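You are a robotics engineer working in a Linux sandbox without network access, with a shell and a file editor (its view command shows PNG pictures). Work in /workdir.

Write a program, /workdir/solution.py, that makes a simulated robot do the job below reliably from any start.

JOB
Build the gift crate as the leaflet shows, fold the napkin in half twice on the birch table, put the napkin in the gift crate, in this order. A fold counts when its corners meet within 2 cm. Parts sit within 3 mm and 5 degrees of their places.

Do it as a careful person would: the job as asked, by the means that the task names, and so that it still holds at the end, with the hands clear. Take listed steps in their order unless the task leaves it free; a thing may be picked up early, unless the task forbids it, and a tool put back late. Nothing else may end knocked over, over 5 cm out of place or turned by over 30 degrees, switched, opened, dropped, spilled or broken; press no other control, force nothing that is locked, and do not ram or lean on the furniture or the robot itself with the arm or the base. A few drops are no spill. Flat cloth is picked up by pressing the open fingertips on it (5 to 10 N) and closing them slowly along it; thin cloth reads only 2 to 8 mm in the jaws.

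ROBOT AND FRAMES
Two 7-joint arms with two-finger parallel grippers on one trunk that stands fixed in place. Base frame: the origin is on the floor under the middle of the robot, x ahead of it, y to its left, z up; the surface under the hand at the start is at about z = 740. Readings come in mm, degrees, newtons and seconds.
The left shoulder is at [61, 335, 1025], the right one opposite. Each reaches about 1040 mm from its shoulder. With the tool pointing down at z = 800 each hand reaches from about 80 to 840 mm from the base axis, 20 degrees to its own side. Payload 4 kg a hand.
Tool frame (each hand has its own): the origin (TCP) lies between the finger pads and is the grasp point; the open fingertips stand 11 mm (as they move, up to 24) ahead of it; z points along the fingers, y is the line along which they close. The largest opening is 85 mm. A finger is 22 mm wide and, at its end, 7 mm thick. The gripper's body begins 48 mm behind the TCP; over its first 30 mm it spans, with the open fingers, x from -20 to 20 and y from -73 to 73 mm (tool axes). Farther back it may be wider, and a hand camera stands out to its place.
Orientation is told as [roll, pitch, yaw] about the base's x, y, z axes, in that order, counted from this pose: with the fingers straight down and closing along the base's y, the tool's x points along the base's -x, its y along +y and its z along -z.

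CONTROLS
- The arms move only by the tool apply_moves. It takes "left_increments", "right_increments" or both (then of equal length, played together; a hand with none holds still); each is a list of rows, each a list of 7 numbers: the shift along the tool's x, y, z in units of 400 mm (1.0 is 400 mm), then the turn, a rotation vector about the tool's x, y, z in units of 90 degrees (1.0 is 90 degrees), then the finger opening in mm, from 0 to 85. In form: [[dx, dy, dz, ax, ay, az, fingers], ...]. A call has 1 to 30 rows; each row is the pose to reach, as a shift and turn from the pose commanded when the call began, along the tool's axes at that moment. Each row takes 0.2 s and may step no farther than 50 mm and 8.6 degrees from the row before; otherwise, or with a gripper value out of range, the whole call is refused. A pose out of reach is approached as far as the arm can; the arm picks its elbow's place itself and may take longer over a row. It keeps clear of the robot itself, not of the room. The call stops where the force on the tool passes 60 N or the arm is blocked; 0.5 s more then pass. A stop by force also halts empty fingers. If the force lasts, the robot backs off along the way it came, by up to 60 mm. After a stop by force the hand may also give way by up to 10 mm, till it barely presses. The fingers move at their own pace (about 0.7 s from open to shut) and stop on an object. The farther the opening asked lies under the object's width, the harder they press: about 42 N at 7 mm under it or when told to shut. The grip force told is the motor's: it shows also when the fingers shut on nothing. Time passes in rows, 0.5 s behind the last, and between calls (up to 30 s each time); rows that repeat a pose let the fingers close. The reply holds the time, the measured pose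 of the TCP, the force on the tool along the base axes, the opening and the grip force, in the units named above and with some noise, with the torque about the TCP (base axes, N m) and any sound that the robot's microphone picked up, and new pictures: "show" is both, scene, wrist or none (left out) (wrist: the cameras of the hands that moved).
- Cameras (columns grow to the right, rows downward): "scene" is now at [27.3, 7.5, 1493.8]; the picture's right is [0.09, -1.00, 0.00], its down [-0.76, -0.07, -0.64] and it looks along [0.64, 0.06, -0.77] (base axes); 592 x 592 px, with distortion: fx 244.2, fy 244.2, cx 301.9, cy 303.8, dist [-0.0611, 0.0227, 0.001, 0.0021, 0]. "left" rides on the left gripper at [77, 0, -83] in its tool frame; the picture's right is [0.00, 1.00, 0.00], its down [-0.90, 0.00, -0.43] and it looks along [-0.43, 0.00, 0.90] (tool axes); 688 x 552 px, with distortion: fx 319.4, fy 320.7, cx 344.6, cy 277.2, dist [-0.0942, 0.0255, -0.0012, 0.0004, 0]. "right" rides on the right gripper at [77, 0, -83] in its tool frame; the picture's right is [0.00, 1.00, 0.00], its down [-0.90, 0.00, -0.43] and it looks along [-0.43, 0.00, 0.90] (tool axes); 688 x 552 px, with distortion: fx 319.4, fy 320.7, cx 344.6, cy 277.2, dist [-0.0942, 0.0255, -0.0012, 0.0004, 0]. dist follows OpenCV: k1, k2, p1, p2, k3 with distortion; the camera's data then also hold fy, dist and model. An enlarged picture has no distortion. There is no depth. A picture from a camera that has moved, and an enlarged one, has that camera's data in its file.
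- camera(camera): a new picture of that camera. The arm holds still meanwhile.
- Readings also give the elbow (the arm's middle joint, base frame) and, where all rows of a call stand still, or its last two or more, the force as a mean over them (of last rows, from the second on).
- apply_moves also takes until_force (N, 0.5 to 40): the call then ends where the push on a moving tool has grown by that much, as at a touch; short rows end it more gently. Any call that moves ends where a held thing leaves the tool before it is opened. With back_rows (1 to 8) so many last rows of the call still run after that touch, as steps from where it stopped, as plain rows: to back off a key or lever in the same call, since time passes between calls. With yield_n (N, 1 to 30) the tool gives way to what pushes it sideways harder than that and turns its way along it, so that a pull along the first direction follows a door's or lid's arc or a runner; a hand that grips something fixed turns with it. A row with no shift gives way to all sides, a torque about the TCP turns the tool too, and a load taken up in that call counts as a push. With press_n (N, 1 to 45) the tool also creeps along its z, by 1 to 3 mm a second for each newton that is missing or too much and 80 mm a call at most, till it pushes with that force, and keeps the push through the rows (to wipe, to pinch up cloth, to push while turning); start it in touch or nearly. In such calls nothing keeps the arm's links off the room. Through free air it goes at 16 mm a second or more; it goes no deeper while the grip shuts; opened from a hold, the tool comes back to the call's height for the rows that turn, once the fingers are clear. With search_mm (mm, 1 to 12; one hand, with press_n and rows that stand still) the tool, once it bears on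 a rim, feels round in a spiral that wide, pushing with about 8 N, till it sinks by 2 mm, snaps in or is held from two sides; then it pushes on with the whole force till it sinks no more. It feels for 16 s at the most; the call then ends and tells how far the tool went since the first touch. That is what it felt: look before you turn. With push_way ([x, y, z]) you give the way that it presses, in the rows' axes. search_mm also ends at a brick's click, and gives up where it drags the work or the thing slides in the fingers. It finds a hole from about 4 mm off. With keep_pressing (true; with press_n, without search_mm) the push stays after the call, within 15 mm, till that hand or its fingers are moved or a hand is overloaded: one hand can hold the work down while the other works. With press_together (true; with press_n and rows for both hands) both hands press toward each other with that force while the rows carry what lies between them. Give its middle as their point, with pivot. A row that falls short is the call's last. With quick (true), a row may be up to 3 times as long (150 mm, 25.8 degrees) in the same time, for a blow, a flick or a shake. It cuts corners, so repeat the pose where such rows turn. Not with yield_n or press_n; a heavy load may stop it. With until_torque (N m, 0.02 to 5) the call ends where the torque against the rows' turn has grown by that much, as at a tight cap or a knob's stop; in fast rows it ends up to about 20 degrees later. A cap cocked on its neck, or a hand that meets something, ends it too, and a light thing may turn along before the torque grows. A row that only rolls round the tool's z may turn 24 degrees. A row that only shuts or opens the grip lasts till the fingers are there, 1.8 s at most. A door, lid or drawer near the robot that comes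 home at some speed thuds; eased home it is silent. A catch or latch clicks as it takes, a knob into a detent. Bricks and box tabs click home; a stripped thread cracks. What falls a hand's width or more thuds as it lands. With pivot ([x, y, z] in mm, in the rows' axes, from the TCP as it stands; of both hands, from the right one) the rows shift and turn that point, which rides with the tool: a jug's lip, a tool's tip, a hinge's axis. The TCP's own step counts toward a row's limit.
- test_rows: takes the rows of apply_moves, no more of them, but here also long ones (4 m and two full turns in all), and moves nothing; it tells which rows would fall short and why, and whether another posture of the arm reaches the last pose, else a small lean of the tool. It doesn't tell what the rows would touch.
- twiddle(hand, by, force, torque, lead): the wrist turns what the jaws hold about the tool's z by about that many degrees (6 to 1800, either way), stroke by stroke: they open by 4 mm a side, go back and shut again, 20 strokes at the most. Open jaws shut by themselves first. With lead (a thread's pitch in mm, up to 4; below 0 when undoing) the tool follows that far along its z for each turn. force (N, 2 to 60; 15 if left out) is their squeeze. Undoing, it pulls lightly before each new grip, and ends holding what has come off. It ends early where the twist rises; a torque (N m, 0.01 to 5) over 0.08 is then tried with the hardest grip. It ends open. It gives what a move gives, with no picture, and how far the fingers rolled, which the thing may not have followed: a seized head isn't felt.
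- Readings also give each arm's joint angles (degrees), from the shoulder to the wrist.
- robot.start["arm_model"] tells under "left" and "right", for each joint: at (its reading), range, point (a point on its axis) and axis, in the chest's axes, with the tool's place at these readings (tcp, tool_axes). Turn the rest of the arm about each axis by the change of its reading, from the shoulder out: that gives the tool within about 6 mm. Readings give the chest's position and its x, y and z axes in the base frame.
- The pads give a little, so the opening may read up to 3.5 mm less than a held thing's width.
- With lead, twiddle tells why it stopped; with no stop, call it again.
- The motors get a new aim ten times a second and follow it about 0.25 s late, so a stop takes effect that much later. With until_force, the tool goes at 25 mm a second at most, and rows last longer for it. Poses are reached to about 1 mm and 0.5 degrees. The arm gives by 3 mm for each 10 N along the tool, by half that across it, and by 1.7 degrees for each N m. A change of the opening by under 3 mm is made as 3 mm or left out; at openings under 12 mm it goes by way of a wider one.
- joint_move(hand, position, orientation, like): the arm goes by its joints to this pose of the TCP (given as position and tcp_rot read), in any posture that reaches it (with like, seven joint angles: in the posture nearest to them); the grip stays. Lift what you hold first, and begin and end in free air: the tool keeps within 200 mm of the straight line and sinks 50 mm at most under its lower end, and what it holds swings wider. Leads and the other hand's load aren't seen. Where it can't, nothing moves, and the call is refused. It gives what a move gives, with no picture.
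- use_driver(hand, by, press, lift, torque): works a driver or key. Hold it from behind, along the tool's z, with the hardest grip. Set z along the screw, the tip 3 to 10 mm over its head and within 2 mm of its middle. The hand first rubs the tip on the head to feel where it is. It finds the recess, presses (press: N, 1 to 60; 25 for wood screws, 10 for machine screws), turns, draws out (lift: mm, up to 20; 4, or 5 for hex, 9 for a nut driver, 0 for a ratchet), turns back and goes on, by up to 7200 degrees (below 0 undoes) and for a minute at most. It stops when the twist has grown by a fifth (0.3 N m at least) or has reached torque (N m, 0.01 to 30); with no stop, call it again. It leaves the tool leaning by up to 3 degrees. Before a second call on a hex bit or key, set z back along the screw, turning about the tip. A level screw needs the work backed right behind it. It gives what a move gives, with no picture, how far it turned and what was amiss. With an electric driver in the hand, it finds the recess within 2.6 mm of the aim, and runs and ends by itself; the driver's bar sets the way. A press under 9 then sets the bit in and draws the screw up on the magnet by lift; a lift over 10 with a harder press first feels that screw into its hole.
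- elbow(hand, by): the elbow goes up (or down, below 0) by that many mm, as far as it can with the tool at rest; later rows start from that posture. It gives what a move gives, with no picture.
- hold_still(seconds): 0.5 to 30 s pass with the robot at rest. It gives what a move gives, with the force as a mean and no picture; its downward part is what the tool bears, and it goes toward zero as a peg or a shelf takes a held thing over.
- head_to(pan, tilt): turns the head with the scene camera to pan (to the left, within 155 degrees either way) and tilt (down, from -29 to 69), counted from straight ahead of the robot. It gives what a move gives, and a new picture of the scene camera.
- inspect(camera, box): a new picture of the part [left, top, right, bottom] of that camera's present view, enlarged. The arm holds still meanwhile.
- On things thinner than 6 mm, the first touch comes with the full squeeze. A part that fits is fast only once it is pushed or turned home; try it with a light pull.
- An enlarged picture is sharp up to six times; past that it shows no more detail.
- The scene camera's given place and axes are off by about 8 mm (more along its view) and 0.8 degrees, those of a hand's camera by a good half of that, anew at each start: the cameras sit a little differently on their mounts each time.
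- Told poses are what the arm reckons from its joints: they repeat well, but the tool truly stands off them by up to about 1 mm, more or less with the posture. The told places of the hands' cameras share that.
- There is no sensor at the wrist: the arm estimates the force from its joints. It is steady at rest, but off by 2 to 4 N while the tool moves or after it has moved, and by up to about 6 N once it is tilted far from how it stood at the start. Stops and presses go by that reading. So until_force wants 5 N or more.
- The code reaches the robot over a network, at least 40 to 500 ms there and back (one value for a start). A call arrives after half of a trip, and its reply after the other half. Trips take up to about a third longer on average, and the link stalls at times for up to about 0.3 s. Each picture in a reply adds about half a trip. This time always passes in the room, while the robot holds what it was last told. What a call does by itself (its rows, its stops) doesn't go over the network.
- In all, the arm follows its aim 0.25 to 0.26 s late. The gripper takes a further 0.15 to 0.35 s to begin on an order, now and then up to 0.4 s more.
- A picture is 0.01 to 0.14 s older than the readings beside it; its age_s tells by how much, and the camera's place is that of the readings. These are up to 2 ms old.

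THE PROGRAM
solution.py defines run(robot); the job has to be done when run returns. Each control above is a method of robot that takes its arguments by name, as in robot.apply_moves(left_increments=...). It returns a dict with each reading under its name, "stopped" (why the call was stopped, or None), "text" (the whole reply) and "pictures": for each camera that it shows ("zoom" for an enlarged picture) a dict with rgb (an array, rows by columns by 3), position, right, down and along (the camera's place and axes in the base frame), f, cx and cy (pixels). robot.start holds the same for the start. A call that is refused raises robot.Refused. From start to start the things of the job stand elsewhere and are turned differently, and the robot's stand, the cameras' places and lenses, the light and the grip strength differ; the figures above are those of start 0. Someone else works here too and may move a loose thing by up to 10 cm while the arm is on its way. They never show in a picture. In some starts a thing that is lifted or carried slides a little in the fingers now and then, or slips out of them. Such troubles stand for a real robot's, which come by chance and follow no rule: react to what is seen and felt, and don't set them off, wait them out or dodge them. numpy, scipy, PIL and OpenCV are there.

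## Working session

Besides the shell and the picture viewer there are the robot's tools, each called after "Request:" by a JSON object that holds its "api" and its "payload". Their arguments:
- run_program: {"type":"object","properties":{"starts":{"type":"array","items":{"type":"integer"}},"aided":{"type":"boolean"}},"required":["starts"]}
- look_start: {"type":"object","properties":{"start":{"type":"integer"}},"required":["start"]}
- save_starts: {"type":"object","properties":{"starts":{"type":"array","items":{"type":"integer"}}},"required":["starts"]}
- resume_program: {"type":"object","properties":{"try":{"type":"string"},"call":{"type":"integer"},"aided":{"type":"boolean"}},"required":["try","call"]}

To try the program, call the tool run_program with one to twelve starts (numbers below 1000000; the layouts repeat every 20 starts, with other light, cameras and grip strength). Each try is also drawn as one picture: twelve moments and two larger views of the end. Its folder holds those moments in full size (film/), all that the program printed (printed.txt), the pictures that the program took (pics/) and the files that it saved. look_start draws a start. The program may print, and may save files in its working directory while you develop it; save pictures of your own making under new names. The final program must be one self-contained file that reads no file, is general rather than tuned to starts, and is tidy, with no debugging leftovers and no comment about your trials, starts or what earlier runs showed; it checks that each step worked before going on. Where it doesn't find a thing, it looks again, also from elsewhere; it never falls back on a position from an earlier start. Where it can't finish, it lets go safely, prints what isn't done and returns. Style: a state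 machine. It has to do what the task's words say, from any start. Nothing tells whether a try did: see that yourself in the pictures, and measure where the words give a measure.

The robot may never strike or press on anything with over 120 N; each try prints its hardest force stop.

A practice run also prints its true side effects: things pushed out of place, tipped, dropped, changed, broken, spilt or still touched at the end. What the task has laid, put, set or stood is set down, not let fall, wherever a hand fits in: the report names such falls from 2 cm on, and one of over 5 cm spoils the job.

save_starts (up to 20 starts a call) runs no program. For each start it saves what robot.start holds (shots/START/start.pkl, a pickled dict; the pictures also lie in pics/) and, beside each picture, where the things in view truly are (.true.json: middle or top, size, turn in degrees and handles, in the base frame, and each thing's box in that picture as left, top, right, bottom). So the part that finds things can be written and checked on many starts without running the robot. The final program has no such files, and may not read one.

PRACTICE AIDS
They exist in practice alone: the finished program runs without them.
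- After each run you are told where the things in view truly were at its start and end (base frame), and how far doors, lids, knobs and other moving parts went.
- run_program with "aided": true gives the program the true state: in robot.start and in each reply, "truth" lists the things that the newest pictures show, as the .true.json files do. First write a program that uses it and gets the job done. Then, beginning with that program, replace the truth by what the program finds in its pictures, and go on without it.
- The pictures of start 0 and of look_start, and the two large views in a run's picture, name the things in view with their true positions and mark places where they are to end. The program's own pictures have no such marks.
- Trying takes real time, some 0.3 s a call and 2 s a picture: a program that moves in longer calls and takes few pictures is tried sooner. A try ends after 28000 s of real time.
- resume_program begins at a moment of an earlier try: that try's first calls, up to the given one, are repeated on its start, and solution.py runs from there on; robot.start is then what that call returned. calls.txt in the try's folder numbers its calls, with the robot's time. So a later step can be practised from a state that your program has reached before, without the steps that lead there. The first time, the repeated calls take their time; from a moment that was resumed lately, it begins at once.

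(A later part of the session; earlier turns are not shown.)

Request:
{"api": "run_program", "payload": {"starts": [280,281,282,283,284,285,286,287,288,289,290,291], "aided": true}}

```text
start 280: the program ran to its end; ended at 802 s after 556 calls; force stops 0; side effects: none; picture: runs/134_start280/film.png
truly, at the start (base frame, mm): gift crate middle [453.0, -53.0, 770.0], turned -102.0 degrees; purple slat middle [298.0, -368.0, 752.0], turned -90.0 degrees; purple slat middle [334.0, -370.0, 752.0], turned -90.0 degrees; orange slat middle [511.0, -368.0, 752.0], turned -90.0 degrees; orange slat middle [547.0, -370.0, 752.0], turned -90.0 degrees; purple slat middle [369.0, -372.0, 752.0], turned -90.0 degrees; purple slat middle [405.0, -368.0, 752.0], turned -90.0 degrees; orange slat middle [582.0, -372.0, 752.0], turned -90.0 degrees; orange slat middle [780.0, -375.0, 744.0], turned -71.0 degrees; purple slat middle [440.0, -370.0, 752.0], turned -90.0 degrees; purple slat middle [476.0, -372.0, 752.0], turned -90.0 degrees; napkin middle [671.0, 378.0, 759.0], its own corners [[612.0, 483.0, 745.0], [576.0, 305.0, 756.0], [726.0, 270.0, 745.0], [768.0, 447.0, 745.0]], 30% lying open; birch table top [548.0, 50.0, 740.0], turned -90.0 degrees; gift crate top [453.0, -53.0, 751.0], turned -102.0 degrees; crate leaflet middle [725.0, 7.0, 873.0], turned -91.0 degrees; slat board middle [458.0, -370.0, 744.0], turned -90.0 degrees
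truly, at the end (base frame, mm): gift crate middle [453.0, -54.0, 770.0], turned -102.0 degrees; purple slat middle [351.0, -32.0, 791.0], turned 78.0 degrees; purple slat middle [555.0, -76.0, 791.0], turned -102.0 degrees; orange slat middle [476.0, 49.0, 764.0], turned 168.0 degrees; orange slat middle [432.0, -155.0, 764.0], turned 168.0 degrees; purple slat middle [556.0, -76.0, 773.0], turned -102.0 degrees; purple slat middle [352.0, -32.0, 773.0], turned -102.0 degrees; orange slat middle [475.0, 48.0, 782.0], turned 168.0 degrees; orange slat middle [432.0, -155.0, 782.0], turned 168.0 degrees; purple slat middle [352.0, -32.0, 755.0], turned -102.0 degrees; purple slat middle [555.0, -75.0, 755.0], turned -102.0 degrees; napkin middle [456.0, -43.0, 755.0], its own corners [[409.0, 50.0, 752.0], [409.0, 56.0, 752.0], [400.0, 46.0, 754.0], [443.0, -7.0, 752.0]], 27% lying open; birch table top [548.0, 50.0, 740.0], turned -90.0 degrees; gift crate top [453.0, -54.0, 751.0], turned -102.0 degrees; crate leaflet middle [725.0, 7.0, 873.0], turned -91.0 degrees; slat board middle [458.0, -370.0, 744.0], turned -90.0 degrees
The crate is built and the folded napkin lies in it.

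start 281: the program ran to its end; ended at 1056 s after 561 calls; force stops 0; side effects: none; picture: runs/134_start281/film.png
truly, at the start (base frame, mm): gift crate middle [400.0, -20.0, 770.0], turned -73.0 degrees; purple slat middle [218.0, -189.0, 744.0], turned -89.0 degrees; purple slat middle [284.0, -320.0, 752.0], turned -90.0 degrees; orange slat middle [461.0, -318.0, 752.0], turned -90.0 degrees; orange slat middle [497.0, -320.0, 752.0], turned -90.0 degrees; purple slat middle [319.0, -322.0, 752.0], turned -90.0 degrees; purple slat middle [355.0, -318.0, 752.0], turned -90.0 degrees; orange slat middle [636.0, -317.0, 744.0], turned -90.0 degrees; orange slat middle [568.0, -318.0, 752.0], turned -90.0 degrees; purple slat middle [390.0, -320.0, 752.0], turned -90.0 degrees; purple slat middle [426.0, -322.0, 752.0], turned -90.0 degrees; napkin middle [614.0, 462.0, 759.0], its own corners [[556.0, 567.0, 745.0], [519.0, 389.0, 756.0], [669.0, 353.0, 745.0], [712.0, 530.0, 745.0]], 30% lying open; birch table top [498.0, 100.0, 740.0], turned -90.0 degrees; gift crate top [400.0, -20.0, 751.0], turned -73.0 degrees; crate leaflet middle [669.0, 36.0, 873.0], turned -91.0 degrees; slat board middle [408.0, -320.0, 744.0], turned -90.0 degrees
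truly, at the end (base frame, mm): gift crate middle [400.0, -20.0, 770.0], turned -73.0 degrees; purple slat middle [499.0, 11.0, 791.0], turned 107.0 degrees; purple slat middle [301.0, -50.0, 791.0], turned -73.0 degrees; orange slat middle [369.0, 80.0, 764.0], turned -163.0 degrees; orange slat middle [430.0, -119.0, 764.0], turned -163.0 degrees; purple slat middle [300.0, -51.0, 773.0], turned -73.0 degrees; purple slat middle [499.0, 11.0, 773.0], turned -73.0 degrees; orange slat middle [430.0, -120.0, 782.0], turned -163.0 degrees; orange slat middle [370.0, 79.0, 782.0], turned -163.0 degrees; purple slat middle [499.0, 11.0, 755.0], turned -73.0 degrees; purple slat middle [300.0, -50.0, 755.0], turned -73.0 degrees; napkin middle [398.0, -14.0, 755.0], its own corners [[307.0, 50.0, 753.0], [304.0, 47.0, 754.0], [307.0, 36.0, 758.0], [308.0, 42.0, 752.0]], 26% lying open; gift crate top [400.0, -20.0, 751.0], turned -73.0 degrees; crate leaflet middle [669.0, 36.0, 873.0], turned -91.0 degrees; slat board middle [408.0, -320.0, 744.0], turned -90.0 degrees
The crate is built and the folded napkin lies in it.

start 282: the program ran to its end; ended at 793 s after 485 calls; force stops 0; side effects: none; picture: runs/134_start282/film.png
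truly, at the start (base frame, mm): gift crate middle [412.0, -24.0, 770.0], turned -102.0 degrees; purple slat middle [248.0, -318.0, 752.0], turned -90.0 degrees; purple slat middle [284.0, -320.0, 752.0], turned -90.0 degrees; orange slat middle [461.0, -318.0, 752.0], turned -90.0 degrees; orange slat middle [673.0, -325.0, 744.0], turned 87.0 degrees; purple slat middle [319.0, -322.0, 752.0], turned -90.0 degrees; purple slat middle [355.0, -318.0, 752.0], turned -90.0 degrees; orange slat middle [532.0, -322.0, 752.0], turned -90.0 degrees; orange slat middle [568.0, -318.0, 752.0], turned -90.0 degrees; purple slat middle [390.0, -320.0, 752.0], turned -90.0 degrees; purple slat middle [426.0, -322.0, 752.0], turned -90.0 degrees; napkin middle [661.0, 436.0, 759.0], its own corners [[597.0, 538.0, 745.0], [570.0, 358.0, 756.0], [722.0, 331.0, 745.0], [754.0, 509.0, 745.0]], 30% lying open; birch table top [498.0, 100.0, 740.0], turned -90.0 degrees; gift crate top [412.0, -24.0, 751.0], turned -102.0 degrees; crate leaflet middle [676.0, 55.0, 873.0], turned -90.0 degrees; slat board middle [408.0, -320.0, 744.0], turned -90.0 degrees
truly, at the end (base frame, mm): gift crate middle [412.0, -23.0, 770.0], turned -102.0 degrees; purple slat middle [310.0, -1.0, 791.0], turned 78.0 degrees; purple slat middle [513.0, -45.0, 791.0], turned -102.0 degrees; orange slat middle [434.0, 78.0, 764.0], turned 168.0 degrees; orange slat middle [389.0, -125.0, 782.0], turned -12.0 degrees; purple slat middle [310.0, -1.0, 773.0], turned -102.0 degrees; purple slat middle [513.0, -45.0, 773.0], turned -102.0 degrees; orange slat middle [389.0, -124.0, 764.0], turned 168.0 degrees; orange slat middle [434.0, 79.0, 782.0], turned 168.0 degrees; purple slat middle [513.0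, -45.0, 755.0], turned -102.0 degrees; purple slat middle [310.0, -1.0, 755.0], turned -102.0 degrees; napkin middle [419.0, -14.0, 756.0], its own corners [[363.0, 78.0, 752.0], [364.0, 75.0, 754.0], [360.0, 57.0, 780.0], [402.0, 19.0, 751.0]], 26% lying open; birch table top [498.0, 100.0, 740.0], turned -90.0 degrees; gift crate top [412.0, -23.0, 751.0], turned -102.0 degrees; crate leaflet middle [676.0, 55.0, 873.0], turned -90.0 degrees; slat board middle [408.0, -320.0, 744.0], turned -90.0 degrees
The crate is built and the folded napkin lies in it.

start 283: the program ran to its end; ended at 786 s after 479 calls; force stops 0; side effects: none; picture: runs/134_start283/film.png
truly, at the start (base frame, mm): gift crate middle [391.0, -134.0, 770.0], turned -84.0 degrees; purple slat middle [248.0, -418.0, 752.0], turned -90.0 degrees; purple slat middle [284.0, -420.0, 752.0], turned -90.0 degrees; orange slat middle [461.0, -418.0, 752.0], turned -90.0 degrees; orange slat middle [497.0, -420.0, 752.0], turned -90.0 degrees; purple slat middle [319.0, -422.0, 752.0], turned -90.0 degrees; purple slat middle [355.0, -418.0, 752.0], turned -90.0 degrees; orange slat middle [532.0, -422.0, 752.0], turned -90.0 degrees; orange slat middle [685.0, -449.0, 744.0], turned -71.0 degrees; purple slat middle [390.0, -420.0, 752.0], turned -90.0 degrees; purple slat middle [426.0, -422.0, 752.0], turned -90.0 degrees; napkin middle [671.0, 365.0, 759.0], its own corners [[601.0, 463.0, 745.0], [585.0, 281.0, 756.0], [739.0, 264.0, 745.0], [760.0, 444.0, 745.0]], 30% lying open; birch table top [498.0, 0.0, 740.0], turned -90.0 degrees; gift crate top [391.0, -134.0, 751.0], turned -84.0 degrees; crate leaflet middle [649.0, -48.0, 873.0], turned -90.0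 degrees; slat board middle [408.0, -420.0, 744.0], turned -90.0 degrees
truly, at the end (base frame, mm): gift crate middle [391.0, -134.0, 770.0], turned -84.0 degrees; purple slat middle [288.0, -144.0, 791.0], turned 96.0 degrees; purple slat middle [495.0, -123.0, 791.0], turned 96.0 degrees; orange slat middle [381.0, -30.0, 764.0], turned -174.0 degrees; orange slat middle [401.0, -237.0, 764.0], turned -174.0 degrees; purple slat middle [495.0, -123.0, 773.0], turned -84.0 degrees; purple slat middle [288.0, -144.0, 773.0], turned -84.0 degrees; orange slat middle [381.0, -31.0, 782.0], turned -175.0 degrees; orange slat middle [401.0, -237.0, 782.0], turned -174.0 degrees; purple slat middle [288.0, -143.0, 755.0], turned -84.0 degrees; purple slat middle [495.0, -124.0, 755.0], turned -85.0 degrees; napkin middle [393.0, -125.0, 755.0], its own corners [[309.0, -53.0, 753.0], [312.0, -52.0, 754.0], [323.0, -60.0, 768.0], [308.0, -57.0, 752.0]], 26% lying open; birch table top [498.0, 0.0, 740.0], turned -90.0 degrees; gift crate top [391.0, -134.0, 751.0], turned -84.0 degrees; crate leaflet middle [649.0, -48.0, 873.0], turned -90.0 degrees; slat board middle [408.0, -420.0, 744.0], turned -90.0 degrees
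The crate is built and the folded napkin lies in it.

start 284: the program ran to its end; ended at 882 s after 510 calls; force stops 0; side effects: none; picture: runs/134_start284/film.png
truly, at the start (base frame, mm): gift crate middle [381.0, -111.0, 770.0], turned -106.0 degrees; purple slat middle [248.0, -418.0, 752.0], turned -90.0 degrees; purple slat middle [284.0, -420.0, 752.0], turned -90.0 degrees; orange slat middle [461.0, -418.0, 752.0], turned -90.0 degrees; orange slat middle [497.0, -420.0, 752.0], turned -90.0 degrees; purple slat middle [319.0, -422.0, 752.0], turned -90.0 degrees; purple slat middle [355.0, -418.0, 752.0], turned -90.0 degrees; orange slat middle [532.0, -422.0, 752.0], turned -90.0 degrees; orange slat middle [673.0, -349.0, 749.0], turned -20.0 degrees; purple slat middle [390.0, -420.0, 752.0], turned -90.0 degrees; purple slat middle [426.0, -422.0, 752.0], turned -90.0 degrees; napkin middle [589.0, 286.0, 759.0], its own corners [[514.0, 380.0, 745.0], [508.0, 198.0, 756.0], [662.0, 189.0, 745.0], [674.0, 370.0, 745.0]], 30% lying open; birch table top [498.0, 0.0, 740.0], turned -90.0 degrees; gift crate top [381.0, -111.0, 751.0], turned -106.0 degrees; slat board middle [408.0, -420.0, 744.0], turned -90.0 degrees; crate leaflet middle [676.0, -49.0, 873.0], turned -89.0 degrees
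truly, at the end (base frame, mm): gift crate middle [382.0, -111.0, 770.0], turned -106.0 degrees; purple slat middle [282.0, -84.0, 791.0], turned 74.0 degrees; purple slat middle [483.0, -140.0, 791.0], turned 74.0 degrees; orange slat middle [411.0, -11.0, 764.0], turned 164.0 degrees; orange slat middle [354.0, -212.0, 764.0], turned 164.0 degrees; purple slat middle [282.0, -83.0, 773.0], turned -105.0 degrees; purple slat middle [482.0, -139.0, 773.0], turned -106.0 degrees; orange slat middle [410.0, -11.0, 782.0], turned 164.0 degrees; orange slat middle [355.0, -211.0, 782.0], turned 164.0 degrees; purple slat middle [482.0, -139.0, 755.0], turned -106.0 degrees; purple slat middle [283.0, -83.0, 755.0], turned -106.0 degrees; napkin middle [386.0, -99.0, 754.0], its own corners [[340.0, 3.0, 754.0], [336.0, -1.0, 754.0], [331.0, -12.0, 758.0], [340.0, -7.0, 752.0]], 27% lying open; birch table top [498.0, 0.0, 740.0], turned -90.0 degrees; gift crate top [382.0, -111.0, 751.0], turned -106.0 degrees; slat board middle [408.0, -420.0, 744.0], turned -90.0 degrees; crate leaflet middle [676.0, -49.0, 873.0], turned -89.0 degrees
The crate is built and the folded napkin lies in it.

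start 285: the program ran to its end; ended at 879 s after 530 calls; force stops 0; side effects: none; picture: runs/134_start285/film.png
truly, at the start (base frame, mm): gift crate middle [404.0, -109.0, 770.0], turned -85.0 degrees; purple slat middle [240.0, -425.0, 752.0], turned -89.0 degrees; purple slat middle [276.0, -426.0, 752.0], turned -89.0 degrees; orange slat middle [453.0, -419.0, 752.0], turned -89.0 degrees; orange slat middle [514.0, -470.0, 752.0], turned -94.0 degrees; purple slat middle [312.0, -427.0, 752.0], turned -89.0 degrees; purple slat middle [347.0, -422.0, 752.0], turned -89.0 degrees; orange slat middle [696.0, -446.0, 744.0], turned -106.0 degrees; orange slat middle [560.0, -417.0, 752.0], turned -89.0 degrees; purple slat middle [382.0, -423.0, 752.0], turned -89.0 degrees; purple slat middle [418.0, -424.0, 752.0], turned -89.0 degrees; napkin middle [629.0, 319.0, 759.0], its own corners [[518.0, 365.0, 745.0], [600.0, 203.0, 756.0], [740.0, 269.0, 745.0], [662.0, 433.0, 745.0]], 30% lying open; birch table top [498.0, 0.0, 740.0], turned -90.0 degrees; gift crate top [404.0, -109.0, 751.0], turned -85.0 degrees; crate leaflet middle [654.0, -57.0, 873.0], turned -88.0 degrees; slat board middle [400.0, -423.0, 744.0], turned -89.0 degrees
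truly, at the end (base frame, mm): gift crate middle [405.0, -109.0, 770.0], turned -84.0 degrees; purple slat middle [302.0, -119.0, 791.0], turned 96.0 degrees; purple slat middle [508.0, -99.0, 791.0], turned 96.0 degrees; orange slat middle [394.0, -5.0, 764.0], turned -174.0 degrees; orange slat middle [414.0, -212.0, 764.0], turned -175.0 degrees; purple slat middle [509.0, -98.0, 773.0], turned -84.0 degrees; purple slat middle [302.0, -119.0, 773.0], turned -84.0 degrees; orange slat middle [414.0, -212.0, 782.0], turned -174.0 degrees; orange slat middle [395.0, -6.0, 782.0], turned -174.0 degrees; purple slat middle [301.0, -119.0, 755.0], turned -84.0 degrees; purple slat middle [508.0, -99.0, 755.0], turned -85.0 degrees; napkin middle [406.0, -104.0, 755.0], its own corners [[333.0, -23.0, 754.0], [328.0, -24.0, 754.0], [324.0, -38.0, 757.0], [335.0, -30.0, 752.0]], 26% lying open; birch table top [498.0, 0.0, 740.0], turned -90.0 degrees; gift crate top [405.0, -109.0, 751.0], turned -84.0 degrees; crate leaflet middle [654.0, -57.0, 873.0], turned -88.0 degrees; slat board middle [400.0, -423.0, 744.0], turned -89.0 degrees
The crate is built and the folded napkin lies in it.

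start 286: the program ran to its end; ended at 996 s after 602 calls; force stops 0; side effects: none; picture: runs/134_start286/film.png
truly, at the start (base frame, mm): gift crate middle [388.0, -170.0, 770.0], turned -110.0 degrees; purple slat middle [224.0, -502.0, 744.0], turned 88.0 degrees; purple slat middle [284.0, -470.0, 752.0], turned -90.0 degrees; orange slat middle [461.0, -468.0, 752.0], turned -90.0 degrees; orange slat middle [497.0, -470.0, 752.0], turned -90.0 degrees; purple slat middle [319.0, -472.0, 752.0], turned -90.0 degrees; purple slat middle [355.0, -468.0, 752.0], turned -90.0 degrees; orange slat middle [532.0, -472.0, 752.0], turned -90.0 degrees; orange slat middle [700.0, -472.0, 744.0], turned 117.0 degrees; purple slat middle [390.0, -470.0, 752.0], turned -90.0 degrees; purple slat middle [426.0, -472.0, 752.0], turned -90.0 degrees; napkin middle [656.0, 243.0, 759.0], its own corners [[577.0, 334.0, 745.0], [578.0, 152.0, 756.0], [732.0, 149.0, 745.0], [737.0, 330.0, 745.0]], 30% lying open; birch table top [498.0, -50.0, 740.0], turned -90.0 degrees; gift crate top [388.0, -170.0, 751.0], turned -110.0 degrees; crate leaflet middle [677.0, -93.0, 873.0], turned -89.0 degrees; slat board middle [408.0, -470.0, 744.0], turned -90.0 degrees
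truly, at the end (base frame, mm): gift crate middle [388.0, -171.0, 770.0], turned -110.0 degrees; purple slat middle [290.0, -136.0, 791.0], turned -110.0 degrees; purple slat middle [486.0, -207.0, 791.0], turned 70.0 degrees; orange slat middle [424.0, -73.0, 764.0], turned 160.0 degrees; orange slat middle [352.0, -268.0, 764.0], turned 160.0 degrees; purple slat middle [290.0, -135.0, 773.0], turned -110.0 degrees; purple slat middle [486.0, -207.0, 773.0], turned -110.0 degrees; orange slat middle [424.0, -73.0, 782.0], turned 160.0 degrees; orange slat middle [352.0, -268.0, 782.0], turned -20.0 degrees; purple slat middle [485.0, -207.0, 755.0], turned -110.0 degrees; purple slat middle [291.0, -136.0, 755.0], turned -110.0 degrees; napkin middle [394.0, -162.0, 754.0], its own corners [[360.0, -60.0, 753.0], [356.0, -58.0, 754.0], [350.0, -67.0, 757.0], [359.0, -65.0, 752.0]], 27% lying open; birch table top [498.0, -50.0, 740.0], turned -90.0 degrees; gift crate top [388.0, -171.0, 751.0], turned -110.0 degrees; slat board middle [408.0, -470.0, 744.0], turned -90.0 degrees; crate leaflet middle [677.0, -93.0, 873.0], turned -89.0 degrees
The crate is built and the folded napkin lies in it.

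start 287: the program ran to its end; ended at 472 s after 284 calls; force stops 0; side effects: none; picture: runs/134_start287/film.png
truly, at the start (base frame, mm): gift crate middle [413.0, -169.0, 770.0], turned -100.0 degrees; purple slat middle [248.0, -468.0, 752.0], turned -90.0 degrees; purple slat middle [284.0, -470.0, 752.0], turned -90.0 degrees; orange slat middle [461.0, -468.0, 752.0], turned -90.0 degrees; orange slat middle [497.0, -470.0, 752.0], turned -90.0 degrees; purple slat middle [324.0, -441.0, 752.0], turned 91.0 degrees; purple slat middle [355.0, -468.0, 752.0], turned -90.0 degrees; orange slat middle [698.0, -494.0, 744.0], turned 104.0 degrees; orange slat middle [541.0, -529.0, 752.0], turned 93.0 degrees; purple slat middle [390.0, -470.0, 752.0], turned -90.0 degrees; purple slat middle [426.0, -472.0, 752.0], turned -90.0 degrees; napkin middle [675.0, 279.0, 759.0], its own corners [[599.0, 372.0, 745.0], [594.0, 191.0, 756.0], [748.0, 182.0, 745.0], [759.0, 363.0, 745.0]], 30% lying open; birch table top [498.0, -50.0, 740.0], turned -90.0 degrees; gift crate top [413.0, -169.0, 751.0], turned -100.0 degrees; slat board middle [408.0, -470.0, 744.0], turned -90.0 degrees; crate leaflet middle [667.0, -96.0, 873.0], turned -91.0 degrees
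truly, at the end (base frame, mm): gift crate middle [413.0, -170.0, 770.0], turned -100.0 degrees; purple slat middle [423.0, 7.0, 774.0], turned -89.0 degrees; purple slat middle [516.0, -188.0, 791.0], turned 80.0 degrees; orange slat middle [431.0, -67.0, 764.0], turned 170.0 degrees; orange slat middle [395.0, -271.0, 764.0], turned 170.0 degrees; purple slat middle [311.0, -151.0, 773.0], turned 80.0 degrees; purple slat middle [515.0, -188.0, 773.0], turned -101.0 degrees; orange slat middle [394.0, -272.0, 782.0], turned -11.0 degrees; orange slat middle [432.0, -67.0, 782.0], turned -10.0 degrees; purple slat middle [515.0, -188.0, 755.0], turned -100.0 degrees; purple slat middle [311.0, -150.0, 755.0], turned -100.0 degrees; napkin middle [675.0, 279.0, 759.0], its own corners [[599.0, 372.0, 745.0], [594.0, 191.0, 756.0], [748.0, 182.0, 745.0], [759.0, 363.0, 745.0]], 30% lying open; birch table top [498.0, -50.0, 740.0], turned -90.0 degrees; gift crate top [413.0, -170.0, 751.0], turned -100.0 degrees; crate leaflet middle [667.0, -96.0, 873.0], turned -91.0 degrees; napkin tray middle [676.0, 278.0, 748.0], turned -91.0 degrees
Not finished: recover keeps failing; 9 of 10 slats are in place.

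start 288: the program ran to its end; ended at 803 s after 482 calls; force stops 0; side effects: none; picture: runs/134_start288/film.png
truly, at the start (base frame, mm): gift crate middle [404.0, -46.0, 770.0], turned -92.0 degrees; purple slat middle [237.0, -272.0, 752.0], turned 94.0 degrees; purple slat middle [284.0, -320.0, 752.0], turned -90.0 degrees; orange slat middle [461.0, -318.0, 752.0], turned -90.0 degrees; orange slat middle [497.0, -320.0, 752.0], turned -90.0 degrees; purple slat middle [319.0, -322.0, 752.0], turned -90.0 degrees; purple slat middle [355.0, -318.0, 752.0], turned -90.0 degrees; orange slat middle [532.0, -322.0, 752.0], turned -90.0 degrees; orange slat middle [707.0, -320.0, 744.0], turned -62.0 degrees; purple slat middle [390.0, -320.0, 752.0], turned -90.0 degrees; purple slat middle [426.0, -322.0, 752.0], turned -90.0 degrees; napkin middle [657.0, 411.0, 759.0], its own corners [[565.0, 490.0, 745.0], [593.0, 310.0, 756.0], [746.0, 329.0, 745.0], [724.0, 509.0, 745.0]], 30% lying open; birch table top [498.0, 100.0, 740.0], turned -90.0 degrees; gift crate top [404.0, -46.0, 751.0], turned -92.0 degrees; crate leaflet middle [666.0, 60.0, 873.0], turned -91.0 degrees; slat board middle [408.0, -320.0, 744.0], turned -90.0 degrees
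truly, at the end (base frame, mm): gift crate middle [404.0, -46.0, 770.0], turned -92.0 degrees; purple slat middle [300.0, -42.0, 791.0], turned -92.0 degrees; purple slat middle [508.0, -49.0, 791.0], turned 88.0 degrees; orange slat middle [407.0, 59.0, 764.0], turned 178.0 degrees; orange slat middle [401.0, -149.0, 764.0], turned 178.0 degrees; purple slat middle [300.0, -42.0, 773.0], turned -92.0 degrees; purple slat middle [508.0, -49.0, 773.0], turned -92.0 degrees; orange slat middle [408.0, 58.0, 782.0], turned 178.0 degrees; orange slat middle [400.0, -150.0, 782.0], turned 178.0 degrees; purple slat middle [508.0, -49.0, 755.0], turned -92.0 degrees; purple slat middle [300.0, -42.0, 755.0], turned -92.0 degrees; napkin middle [408.0, -36.0, 754.0], its own corners [[347.0, 50.0, 752.0], [341.0, 52.0, 753.0], [338.0, 44.0, 756.0], [343.0, 43.0, 752.0]], 26% lying open; birch table top [498.0, 100.0, 740.0], turned -90.0 degrees; gift crate top [404.0, -46.0, 751.0], turned -92.0 degrees; crate leaflet middle [666.0, 60.0, 873.0], turned -91.0 degrees; slat board middle [408.0, -320.0, 744.0], turned -90.0 degrees
The crate is built and the folded napkin lies in it.

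start 289: the program ran to its end; ended at 742 s after 445 calls; force stops 0; side effects: none; picture: runs/134_start289/film.png
truly, at the start (base frame, mm): gift crate middle [464.0, -178.0, 770.0], turned -96.0 degrees; purple slat middle [292.0, -474.0, 752.0], turned -88.0 degrees; purple slat middle [327.0, -475.0, 752.0], turned -88.0 degrees; orange slat middle [505.0, -467.0, 752.0], turned -88.0 degrees; orange slat middle [540.0, -468.0, 752.0], turned -88.0 degrees; purple slat middle [363.0, -476.0, 752.0], turned -88.0 degrees; purple slat middle [398.0, -470.0, 752.0], turned -88.0 degrees; orange slat middle [576.0, -469.0, 752.0], turned -88.0 degrees; orange slat middle [743.0, -466.0, 744.0], turned -65.0 degrees; purple slat middle [434.0, -471.0, 752.0], turned -88.0 degrees; purple slat middle [469.0, -472.0, 752.0], turned -88.0 degrees; napkin middle [674.0, 353.0, 759.0], its own corners [[627.0, 463.0, 745.0], [572.0, 290.0, 756.0], [717.0, 239.0, 745.0], [778.0, 410.0, 745.0]], 30% lying open; birch table top [548.0, -50.0, 740.0], turned -90.0 degrees; gift crate top [464.0, -178.0, 751.0], turned -96.0 degrees; slat board middle [451.0, -471.0, 744.0], turned -88.0 degrees; crate leaflet middle [718.0, -94.0, 873.0], turned -90.0 degrees
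truly, at the end (base frame, mm): gift crate middle [464.0, -179.0, 770.0], turned -96.0 degrees; purple slat middle [361.0, -169.0, 791.0], turned -96.0 degrees; purple slat middle [567.0, -190.0, 791.0], turned -96.0 degrees; orange slat middle [475.0, -76.0, 764.0], turned 174.0 degrees; orange slat middle [455.0, -283.0, 764.0], turned 174.0 degrees; purple slat middle [360.0, -169.0, 773.0], turned -95.0 degrees; purple slat middle [567.0, -190.0, 773.0], turned -96.0 degrees; orange slat middle [474.0, -76.0, 782.0], turned 174.0 degrees; orange slat middle [455.0, -283.0, 782.0], turned 175.0 degrees; purple slat middle [568.0, -190.0, 755.0], turned -95.0 degrees; purple slat middle [361.0, -170.0, 755.0], turned -96.0 degrees; napkin middle [463.0, -171.0, 755.0], its own corners [[400.0, -83.0, 753.0], [399.0, -79.0, 754.0], [401.0, -90.0, 756.0], [400.0, -89.0, 752.0]], 26% lying open; birch table top [548.0, -50.0, 740.0], turned -90.0 degrees; gift crate top [464.0, -179.0, 751.0], turned -96.0 degrees; crate leaflet middle [718.0, -94.0, 873.0], turned -90.0 degrees; slat board middle [451.0, -471.0, 744.0], turned -88.0 degrees
The crate is built and the folded napkin lies in it.

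start 290: the program ran to its end; ended at 792 s after 435 calls; force stops 0; side effects: none; picture: runs/134_start290/film.png
truly, at the start (base frame, mm): gift crate middle [420.0, -177.0, 770.0], turned -98.0 degrees; purple slat middle [248.0, -468.0, 752.0], turned -90.0 degrees; purple slat middle [284.0, -470.0, 752.0], turned -90.0 degrees; orange slat middle [461.0, -468.0, 752.0], turned -90.0 degrees; orange slat middle [497.0, -470.0, 752.0], turned -90.0 degrees; purple slat middle [319.0, -472.0, 752.0], turned -90.0 degrees; purple slat middle [355.0, -468.0, 752.0], turned -90.0 degrees; orange slat middle [532.0, -472.0, 752.0], turned -90.0 degrees; orange slat middle [664.0, -395.0, 749.0], turned -158.0 degrees; purple slat middle [390.0, -470.0, 752.0], turned -90.0 degrees; purple slat middle [426.0, -472.0, 752.0], turned -90.0 degrees; napkin middle [659.0, 277.0, 759.0], its own corners [[610.0, 387.0, 745.0], [558.0, 213.0, 756.0], [705.0, 164.0, 745.0], [762.0, 337.0, 745.0]], 30% lying open; birch table top [498.0, -50.0, 740.0], turned -90.0 degrees; gift crate top [420.0, -177.0, 751.0], turned -98.0 degrees; slat board middle [408.0, -470.0, 744.0], turned -90.0 degrees; crate leaflet middle [675.0, -98.0, 873.0], turned -89.0 degrees
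truly, at the end (base frame, mm): gift crate middle [420.0, -176.0, 770.0], turned -98.0 degrees; purple slat middle [318.0, -162.0, 791.0], turned 82.0 degrees; purple slat middle [523.0, -191.0, 791.0], turned -98.0 degrees; orange slat middle [435.0, -73.0, 764.0], turned 172.0 degrees; orange slat middle [406.0, -280.0, 764.0], turned 172.0 degrees; purple slat middle [317.0, -163.0, 773.0], turned -97.0 degrees; purple slat middle [524.0, -191.0, 773.0], turned -98.0 degrees; orange slat middle [434.0, -74.0, 782.0], turned 172.0 degrees; orange slat middle [406.0, -279.0, 782.0], turned 172.0 degrees; purple slat middle [524.0, -191.0, 755.0], turned -98.0 degrees; purple slat middle [318.0, -163.0, 755.0], turned -98.0 degrees; napkin middle [424.0, -169.0, 755.0], its own corners [[370.0, -79.0, 752.0], [366.0, -76.0, 752.0], [361.0, -86.0, 759.0], [399.0, -121.0, 752.0]], 26% lying open; birch table top [498.0, -50.0, 740.0], turned -90.0 degrees; gift crate top [420.0, -176.0, 751.0], turned -98.0 degrees; crate leaflet middle [675.0, -98.0, 873.0], turned -89.0 degrees; slat board middle [408.0, -470.0, 744.0], turned -90.0 degrees
The crate is built and the folded napkin lies in it.

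start 291: the program ran to its end; ended at 758 s after 463 calls; force stops 0; side effects: none; picture: runs/134_start291/film.png
truly, at the start (base frame, mm): gift crate middle [453.0, -188.0, 770.0], turned -94.0 degrees; purple slat middle [293.0, -409.0, 752.0], turned -93.0 degrees; purple slat middle [334.0, -470.0, 752.0], turned -90.0 degrees; orange slat middle [511.0, -468.0, 752.0], turned -90.0 degrees; orange slat middle [547.0, -470.0, 752.0], turned -90.0 degrees; purple slat middle [365.0, -517.0, 752.0], turned 89.0 degrees; purple slat middle [405.0, -468.0, 752.0], turned -90.0 degrees; orange slat middle [582.0, -472.0, 752.0], turned -90.0 degrees; orange slat middle [708.0, -471.0, 744.0], turned 117.0 degrees; purple slat middle [440.0, -470.0, 752.0], turned -90.0 degrees; purple slat middle [476.0, -472.0, 752.0], turned -90.0 degrees; napkin middle [658.0, 317.0, 759.0], its own corners [[584.0, 412.0, 745.0], [576.0, 230.0, 756.0], [730.0, 219.0, 745.0], [743.0, 400.0, 745.0]], 30% lying open; birch table top [548.0, -50.0, 740.0], turned -90.0 degrees; gift crate top [453.0, -188.0, 751.0], turned -94.0 degrees; crate leaflet middle [698.0, -108.0, 873.0], turned -89.0 degrees; slat board middle [458.0, -470.0, 744.0], turned -90.0 degrees
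truly, at the end (base frame, mm): gift crate middle [453.0, -190.0, 770.0], turned -94.0 degrees; purple slat middle [350.0, -183.0, 791.0], turned 86.0 degrees; purple slat middle [350.0, -183.0, 773.0], turned -94.0 degrees; orange slat middle [460.0, -86.0, 764.0], turned 176.0 degrees; orange slat middle [446.0, -294.0, 764.0], turned 176.0 degrees; purple slat middle [557.0, -197.0, 791.0], turned 87.0 degrees; purple slat middle [557.0, -197.0, 773.0], turned -94.0 degrees; orange slat middle [460.0, -86.0, 782.0], turned 176.0 degrees; orange slat middle [446.0, -293.0, 782.0], turned -4.0 degrees; purple slat middle [557.0, -197.0, 755.0], turned -94.0 degrees; purple slat middle [350.0, -183.0, 755.0], turned -94.0 degrees; napkin middle [455.0, -181.0, 755.0], its own corners [[388.0, -98.0, 753.0], [388.0, -93.0, 755.0], [391.0, -103.0, 755.0], [386.0, -100.0, 753.0]], 26% lying open; birch table top [548.0, -50.0, 740.0], turned -90.0 degrees; gift crate top [453.0, -190.0, 751.0], turned -94.0 degrees; crate leaflet middle [698.0, -108.0, 873.0], turned -89.0 degrees; slat board middle [458.0, -470.0, 744.0], turned -90.0 degrees
The crate is built and the folded napkin lies in it.
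```

```bash
cd /workdir; python3 dev/uv.py 134 QUARTER slid faces hang down | cut -c1-110; tail -40 runs/134_start287/log.txt | cut -c1-260
```

```text
start280 VAR 0 {FROM_CORNER: 76}
   INTERRUPTED stopped in row 14 (right hand): the held thing left the tool; the commanded pose is now the mea
   INTERRUPTED stopped in row 3 (right hand): the held thing left the tool; the commanded pose is now the meas
   plo 2.0 half 1,-5,0 13,-5,0
   plo undone half 1,-5,0 3,-1,0
   plo 3.6 half 1,-5,0 2,0,0
   QUA -4,0,1 | 9,2,1 | -4,4,14  =18
   pat -4,0,1 | 8,2,1 | -2,5,3  =12
   sli -4,0,1 | 8,2,1 | -2,5,5  =12
   fac -4,2,1 | 8,3,5 | -3,8,9  =13
   han -2,19,19 | 2,20,23 | -52,66,34  =91
   han -4,15,18 | 0,19,22 | -46,62,31  =83
   dow 43,43,22 | 47,43,27 | 33,51,30  =69
   IN 49,45,0 | 55,46,0 | 43,53,2  =72
   END 49,45,0 | 55,46,0 | 43,53,2  =72
start281 VAR 1 {FROM_CORNER: 60}
   plo 4.1 half 0,3,1 -6,2,0
   QUA 4,1,1 | 7,2,3 | -2,-2,14  =15
   pat 4,1,1 | 7,3,2 | -2,0,6  =10
   sli 4,1,0 | 6,2,1 | -1,0,8  =10
   fac 4,2,5 | 3,5,10 | -8,4,15  =17
   han -14,9,9 | -46,13,10 | -45,11,3  =49
   han -13,7,9 | -45,12,11 | -44,8,4  =47
   dow 0,1,12 | -5,6,14 | -13,4,11  =18
   IN 8,-1,1 | 6,2,2 | -5,3,6  =15
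   END 8,-1,1 | 6,2,2 | -5,3,6  =15
start282 VAR 2 {FROM_CORNER: 76}
   plo 4.3 half 6,1,2 -5,2,2
   QUA 3,-5,2 | 4,-2,10 | -2,-6,13  =14
   pat 3,-4,0 | 6,-7,2 | -1,-11,7  =13
   sli 4,-3,2 | 7,-6,3 | 2,-9,10  =14
   fac 3,-3,2 | 6,-5,5 | -6,-9,23  =25
   han 7,22,28 | 6,39,34 | -69,68,31  =102
   han 12,44,45 | 6,53,45 | -67,69,39  =103
   dow 45,49,19 | 41,46,21 | -6,46,27  =69
   IN 50,50,1 | 47,49,3 | 28,49,29  =71
   END 50,50,1 | 47,49,3 | 28,49,29  =71
start283 VAR 3 {FROM_CORNER: 60}
   plo 4.4 half 2,2,2 -8,2,0
   QUA 3,-2,1 | 6,-4,11 | -6,-11,18  =22
   pat 3,-2,1 | 8,-6,2 | -1,-16,10  =19
   sli 4,-2,0 | 9,-6,1 | 1,-16,12  =20
   fac 1,0,4 | 5,-5,9 | -25,-16,26  =39
   han -15,37,22 | -40,47,33 | -73,33,20  =83
   han -13,43,24 | -39,54,35 | -70,40,22  =84
   dow 0,-1,6 | -3,-5,15 | -43,-17,17  =49
   IN 4,-1,1 | 5,-5,2 | -5,-15,16  =22
   END 4,-1,1 | 5,-5,2 | -5,-15,16  =22
start284 VAR 4 {FROM_CORNER: 76}
   plo 4.3 half -2,6,3 -2,2,1
   QUA 7,3,2 | 7,2,3 | -5,0,15  =18
   pat 7,3,2 | 7,3,3 | -3,3,6  =11
   sli 7,2,1 | 7,2,2 | -3,3,6  =11
   fac 6,4,5 | 6,4,6 | -4,5,6  =10
   han 1,16,23 | -3,28,17 | -103,16,5  =106
   han 2,22,26 | -2,35,19 | -100,32,12  =105
   dow 5,2,11 | 0,4,13 | -19,6,18  =27
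   IN 10,3,2 | 5,5,2 | -7,7,6  =18
   END 10,3,2 | 5,5,2 | -7,7,6  =18
start285 VAR 5 {FROM_CORNER: 60}
   INTERRUPTED stopped in row 10 (right hand): the held thing left the tool; the commanded pose is now the mea
   plo 3.1 half -3,3,2 1,0,2
   QUA 5,3,2 | 8,6,3 | -3,7,13  =15
   pat 5,4,2 | 7,7,3 | -2,9,6  =11
   sli 5,3,1 | 8,6,2 | -1,9,5  =10
   fac 4,3,4 | 6,6,8 | -3,10,8  =13
   han 1,2,6 | -8,13,9 | -22,20,2  =30
   han 1,2,6 | -6,12,9 | -20,22,2  =30
   dow 3,1,8 | 2,6,12 | -9,12,8  =17
   IN 7,1,2 | 7,6,2 | -7,12,5  =18
   END 7,1,2 | 7,6,2 | -7,12,5  =18
start286 VAR 6 {FROM_CORNER: 76}
   INTERRUPTED stopped in row 4 (right hand): the held thing left the tool; the commanded pose is now the meas
   plo 3.7 half 0,-2,1 -2,-1,0
   QUA 0,2,1 | 5,4,2 | -4,2,13  =14
   pat -1,1,1 | 5,4,2 | -4,4,6  =10
   sli 0,2,1 | 5,4,2 | -3,4,8  =10
   fac -1,3,3 | 5,4,6 | -4,6,9  =12
   han -4,16,19 | -1,28,21 | -44,63,28  =82
   han -5,12,15 | -1,27,19 | -39,61,24  =77
   dow 2,2,7 | 1,6,13 | -11,10,12  =19
   IN 5,1,1 | 6,5,2 | -5,8,5  =13
   END 5,1,1 | 6,5,2 | -5,8,5  =13
start287 VAR 7 {FROM_CORNER: 60}
   INTERRUPTED the arm fell short t=442.4 right p=[422.7  23.7 850.5] rot=[0.2, 11.3, -90.3] F=[-1.7, 1.0, 1.7
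   INTERRUPTED it found no way there; nothing moved t=449.2 right p=[ 423.9   24.2 1058.8] rot=[0.2, 11.4, -90
   INTERRUPTED it found no way there; nothing moved t=449.2 right p=[ 423.9   24.2 1058.8] rot=[0.2, 11.4, -90
   INTERRUPTED it found no way there; nothing moved t=449.2 right p=[ 423.9   24.2 1058.8] rot=[0.2, 11.4, -90
   INTERRUPTED it found no way there; nothing moved t=449.2 right p=[ 423.9   24.2 1058.8] rot=[0.2, 11.4, -90
   INTERRUPTED it found no way there; nothing moved t=449.2 right p=[ 423.9   24.2 1058.8] rot=[0.2, 11.4, -90
   INTERRUPTED it found no way there; nothing moved t=449.2 right p=[ 423.9   24.2 1058.8] rot=[0.2, 11.4, -90
   INTERRUPTED it found no way there; nothing moved t=449.2 right p=[ 423.9   24.2 1058.8] rot=[0.2, 11.4, -90
   INTERRUPTED it found no way there; nothing moved t=449.2 right p=[ 423.9   24.2 1058.8] rot=[0.2, 11.4, -90
   TROUBLE recover keeps failing
start288 VAR 8 {FROM_CORNER: 76}
   plo 3.2 half 2,1,0 -6,3,1
   QUA 2,-1,0 | 11,2,2 | 3,0,15  =15
   pat 2,-1,0 | 11,3,0 | 4,2,4  =11
   sli 3,-1,0 | 12,3,0 | 5,2,5  =12
   fac 2,-1,3 | 10,2,10 | 3,3,11  =14
   han -3,11,20 | 2,15,21 | -35,65,35  =82
   han 0,16,25 | 5,21,25 | -33,72,40  =88
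   dow 5,-3,8 | 5,2,14 | -7,6,17  =19
   IN 7,-4,0 | 9,2,1 | 1,5,4  =12
   END 7,-4,0 | 9,2,1 | 1,5,4  =12
start289 VAR 9 {FROM_CORNER: 60}
   plo 3.6 half 1,2,0 -5,2,0
   QUA 3,1,1 | 11,0,9 | 0,-4,17  =17
   pat 3,2,1 | 12,1,2 | 4,-1,6  =12
   sli 3,2,1 | 11,2,3 | 4,-3,7  =12
   fac 2,4,4 | 8,3,11 | 1,-2,12  =14
   han -1,1,4 | -35,14,14 | -45,7,6  =46
   han -1,4,5 | -30,21,18 | -46,13,13  =49
   dow 2,2,8 | 0,4,17 | -8,0,14  =17
   IN 6,1,1 | 10,2,2 | -1,-1,4  =11
   END 6,1,1 | 10,2,2 | -1,-1,4  =11
start290 VAR 10 {FROM_CORNER: 76}
   plo 2.9 half -2,2,1 0,1,1
   QUA 3,2,1 | 13,4,1 | 4,3,5  =14
   pat 3,2,1 | 13,5,1 | 3,5,3  =14
   sli 2,1,0 | 12,4,0 | 2,4,2  =13
   fac 2,2,4 | 11,4,8 | 2,5,7  =14
   han 4,18,25 | 8,23,24 | -16,62,36  =73
   han 10,21,23 | 14,24,24 | -5,65,33  =73
   dow 34,33,21 | 35,37,26 | 23,40,28  =57
   IN 38,35,0 | 40,39,0 | 29,43,7  =56
   END 38,35,0 | 40,39,0 | 29,43,7  =56
start291 VAR 11 {FROM_CORNER: 60}
   INTERRUPTED the arm fell short t=455.1 right p=[341.8 -39.9 911.7] rot=[0.0, 0.4, -89.9] F=[-0.1, 0.8, -0.5
   int []
   int ['right hand out of reach, approached as far as the arm can: row 14 (row 14: joint 1 at its end (1 is a
   plo 3.2 half 1,-3,0 1,-1,0
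   QUA -2,-1,1 | 3,1,6 | -8,0,14  =16
   pat -2,0,1 | 6,0,2 | -4,-1,8  =12
   sli -2,0,1 | 5,1,2 | -4,0,9  =11
   fac -3,2,5 | 2,2,11 | -4,-3,13  =14
   han -12,5,2 | -27,7,11 | -30,1,7  =31
   han -5,1,1 | -14,4,11 | -21,-2,8  =22
   dow -3,1,4 | -2,0,12 | -14,-4,11  =18
   IN 2,-2,0 | 7,-2,2 | -3,-5,2  =10
   END 2,-2,0 | 7,-2,2 | -3,-5,2  =10
down [ 282.33 -488.39  773.05] t=388.8 right p=[ 282.6 -488.6  773.4] rot=[0.1, 0.3, 90.0] F=[-0.4, 0.8, 0.2] w=25.6 q=[10, 46, 66, 140, -71, 44, 23] stop=None
grip t=390.8 right p=[ 282.7 -488.5  773.6] rot=[0.0, 0.2, 90.0] F=[-0.4, 1.3, 0.7] w=14.0 q=[10, 46, 66, 140, -71, 44, 23] stop=None
- aim_slat
held [-19.61  -1.21  19.03] [100.     0.21   0.  ] True
crate [ 411.93 -170.21  749.37] -10.45 [0.47 0.46]
- thread_slat
hover [-0.61  0.1   0.1 ] [-0.36  0.27 -0.33]
thread [ 0.19 -0.1   2.7 ] 13.0 t=410.8 right p=[ 519.1 -170.1  816.1] rot=[-0.1, -0.2, -100.5] F=[-0.8, 0.6, 2.5] w=14.0 q=[44, 44, 41, 97, -36, 52, 91] stop=None
held [-19.44  -1.15  18.8 ] [100.     0.11   0.  ] True
in hole 0.5415611267089844
- seat_slat
seat [-0.1   0.1  -0.87] t=412.9 right p=[ 519.  -170.   812.3] rot=[-0.2, -0.1, -100.5] F=[-1.1, 0.5, 2.5] w=14.0 q=[44, 45, 41, 97, -36, 52, 91] stop=stopped in row 2 (right hand): the force on the tool changed by as much as was asked; the 
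- check_slat
crate [ 411.63 -170.41  749.37] -10.45 [0.71 0.45 0.23 0.35]
== 9 of 10 slats are in place 417.7
- choose_slat
- inspect_slat
slat purple [ 247.28 -571.78  755.87  247.62 -363.78  754.39] cost 5.2995374153467365 hold [-16.52   0.    15.56] [0.98 0.   0.21] 26.0
- take_slat
down [ 247.47 -454.72  773.69] t=432.5 right p=[ 247.2 -454.1  773.6] rot=[0.0, 11.7, -90.1] F=[-1.6, -0.8, -0.5] w=26.4 q=[97, -40, 134, 142, 51, 25, 83] stop=None
grip t=434.5 right p=[ 247.  -454.5  774. ] rot=[0.0, 11.6, -90.1] F=[-0.3, -0.1, 2.1] w=14.0 q=[97, -40, 133, 142, 51, 25, 83] stop=None
- regrip_slat
INTERRUPTED the arm fell short t=442.4 right p=[422.7  23.7 850.5] rot=[0.2, 11.3, -90.3] F=[-1.7, 1.0, 1.7] w=14.0 q=[175, -69, 93, 101, 71, 72, -5] stop=None
- recover
INTERRUPTED it found no way there; nothing moved t=449.2 right p=[ 423.9   24.2 1058.8] rot=[0.2, 11.4, -90.4] F=[-1.8, 0.6, 0.4] w=14.0 q=[176, -48, 89, 80, 46, 87, 11] stop=None
- recover
INTERRUPTED it found no way there; nothing moved t=449.2 right p=[ 423.9   24.2 1058.8] rot=[0.2, 11.4, -90.4] F=[-1.8, 0.6, 0.4] w=14.0 q=[176, -48, 89, 80, 46, 87, 11] stop=None
- recover
INTERRUPTED it found no way there; nothing moved t=449.2 right p=[ 423.9   24.2 1058.8] rot=[0.2, 11.4, -90.4] F=[-1.8, 0.6, 0.4] w=14.0 q=[176, -48, 89, 80, 46, 87, 11] stop=None
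- recover
INTERRUPTED it found no way there; nothing moved t=449.2 right p=[ 423.9   24.2 1058.8] rot=[0.2, 11.4, -90.4] F=[-1.8, 0.6, 0.4] w=14.0 q=[176, -48, 89, 80, 46, 87, 11] stop=None
- recover
INTERRUPTED it found no way there; nothing moved t=449.2 right p=[ 423.9   24.2 1058.8] rot=[0.2, 11.4, -90.4] F=[-1.8, 0.6, 0.4] w=14.0 q=[176, -48, 89, 80, 46, 87, 11] stop=None
- recover
INTERRUPTED it found no way there; nothing moved t=449.2 right p=[ 423.9   24.2 1058.8] rot=[0.2, 11.4, -90.4] F=[-1.8, 0.6, 0.4] w=14.0 q=[176, -48, 89, 80, 46, 87, 11] stop=None
- recover
INTERRUPTED it found no way there; nothing moved t=449.2 right p=[ 423.9   24.2 1058.8] rot=[0.2, 11.4, -90.4] F=[-1.8, 0.6, 0.4] w=14.0 q=[176, -48, 89, 80, 46, 87, 11] stop=None
- recover
INTERRUPTED it found no way there; nothing moved t=449.2 right p=[ 423.9   24.2 1058.8] rot=[0.2, 11.4, -90.4] F=[-1.8, 0.6, 0.4] w=14.0 q=[176, -48, 89, 80, 46, 87, 11] stop=None
TROUBLE recover keeps failing
```

```bash
cd /workdir && rm -f v/a.png; python3 dev/sheet.py 134 crate 4 0.8
```

```text
(no output)
```

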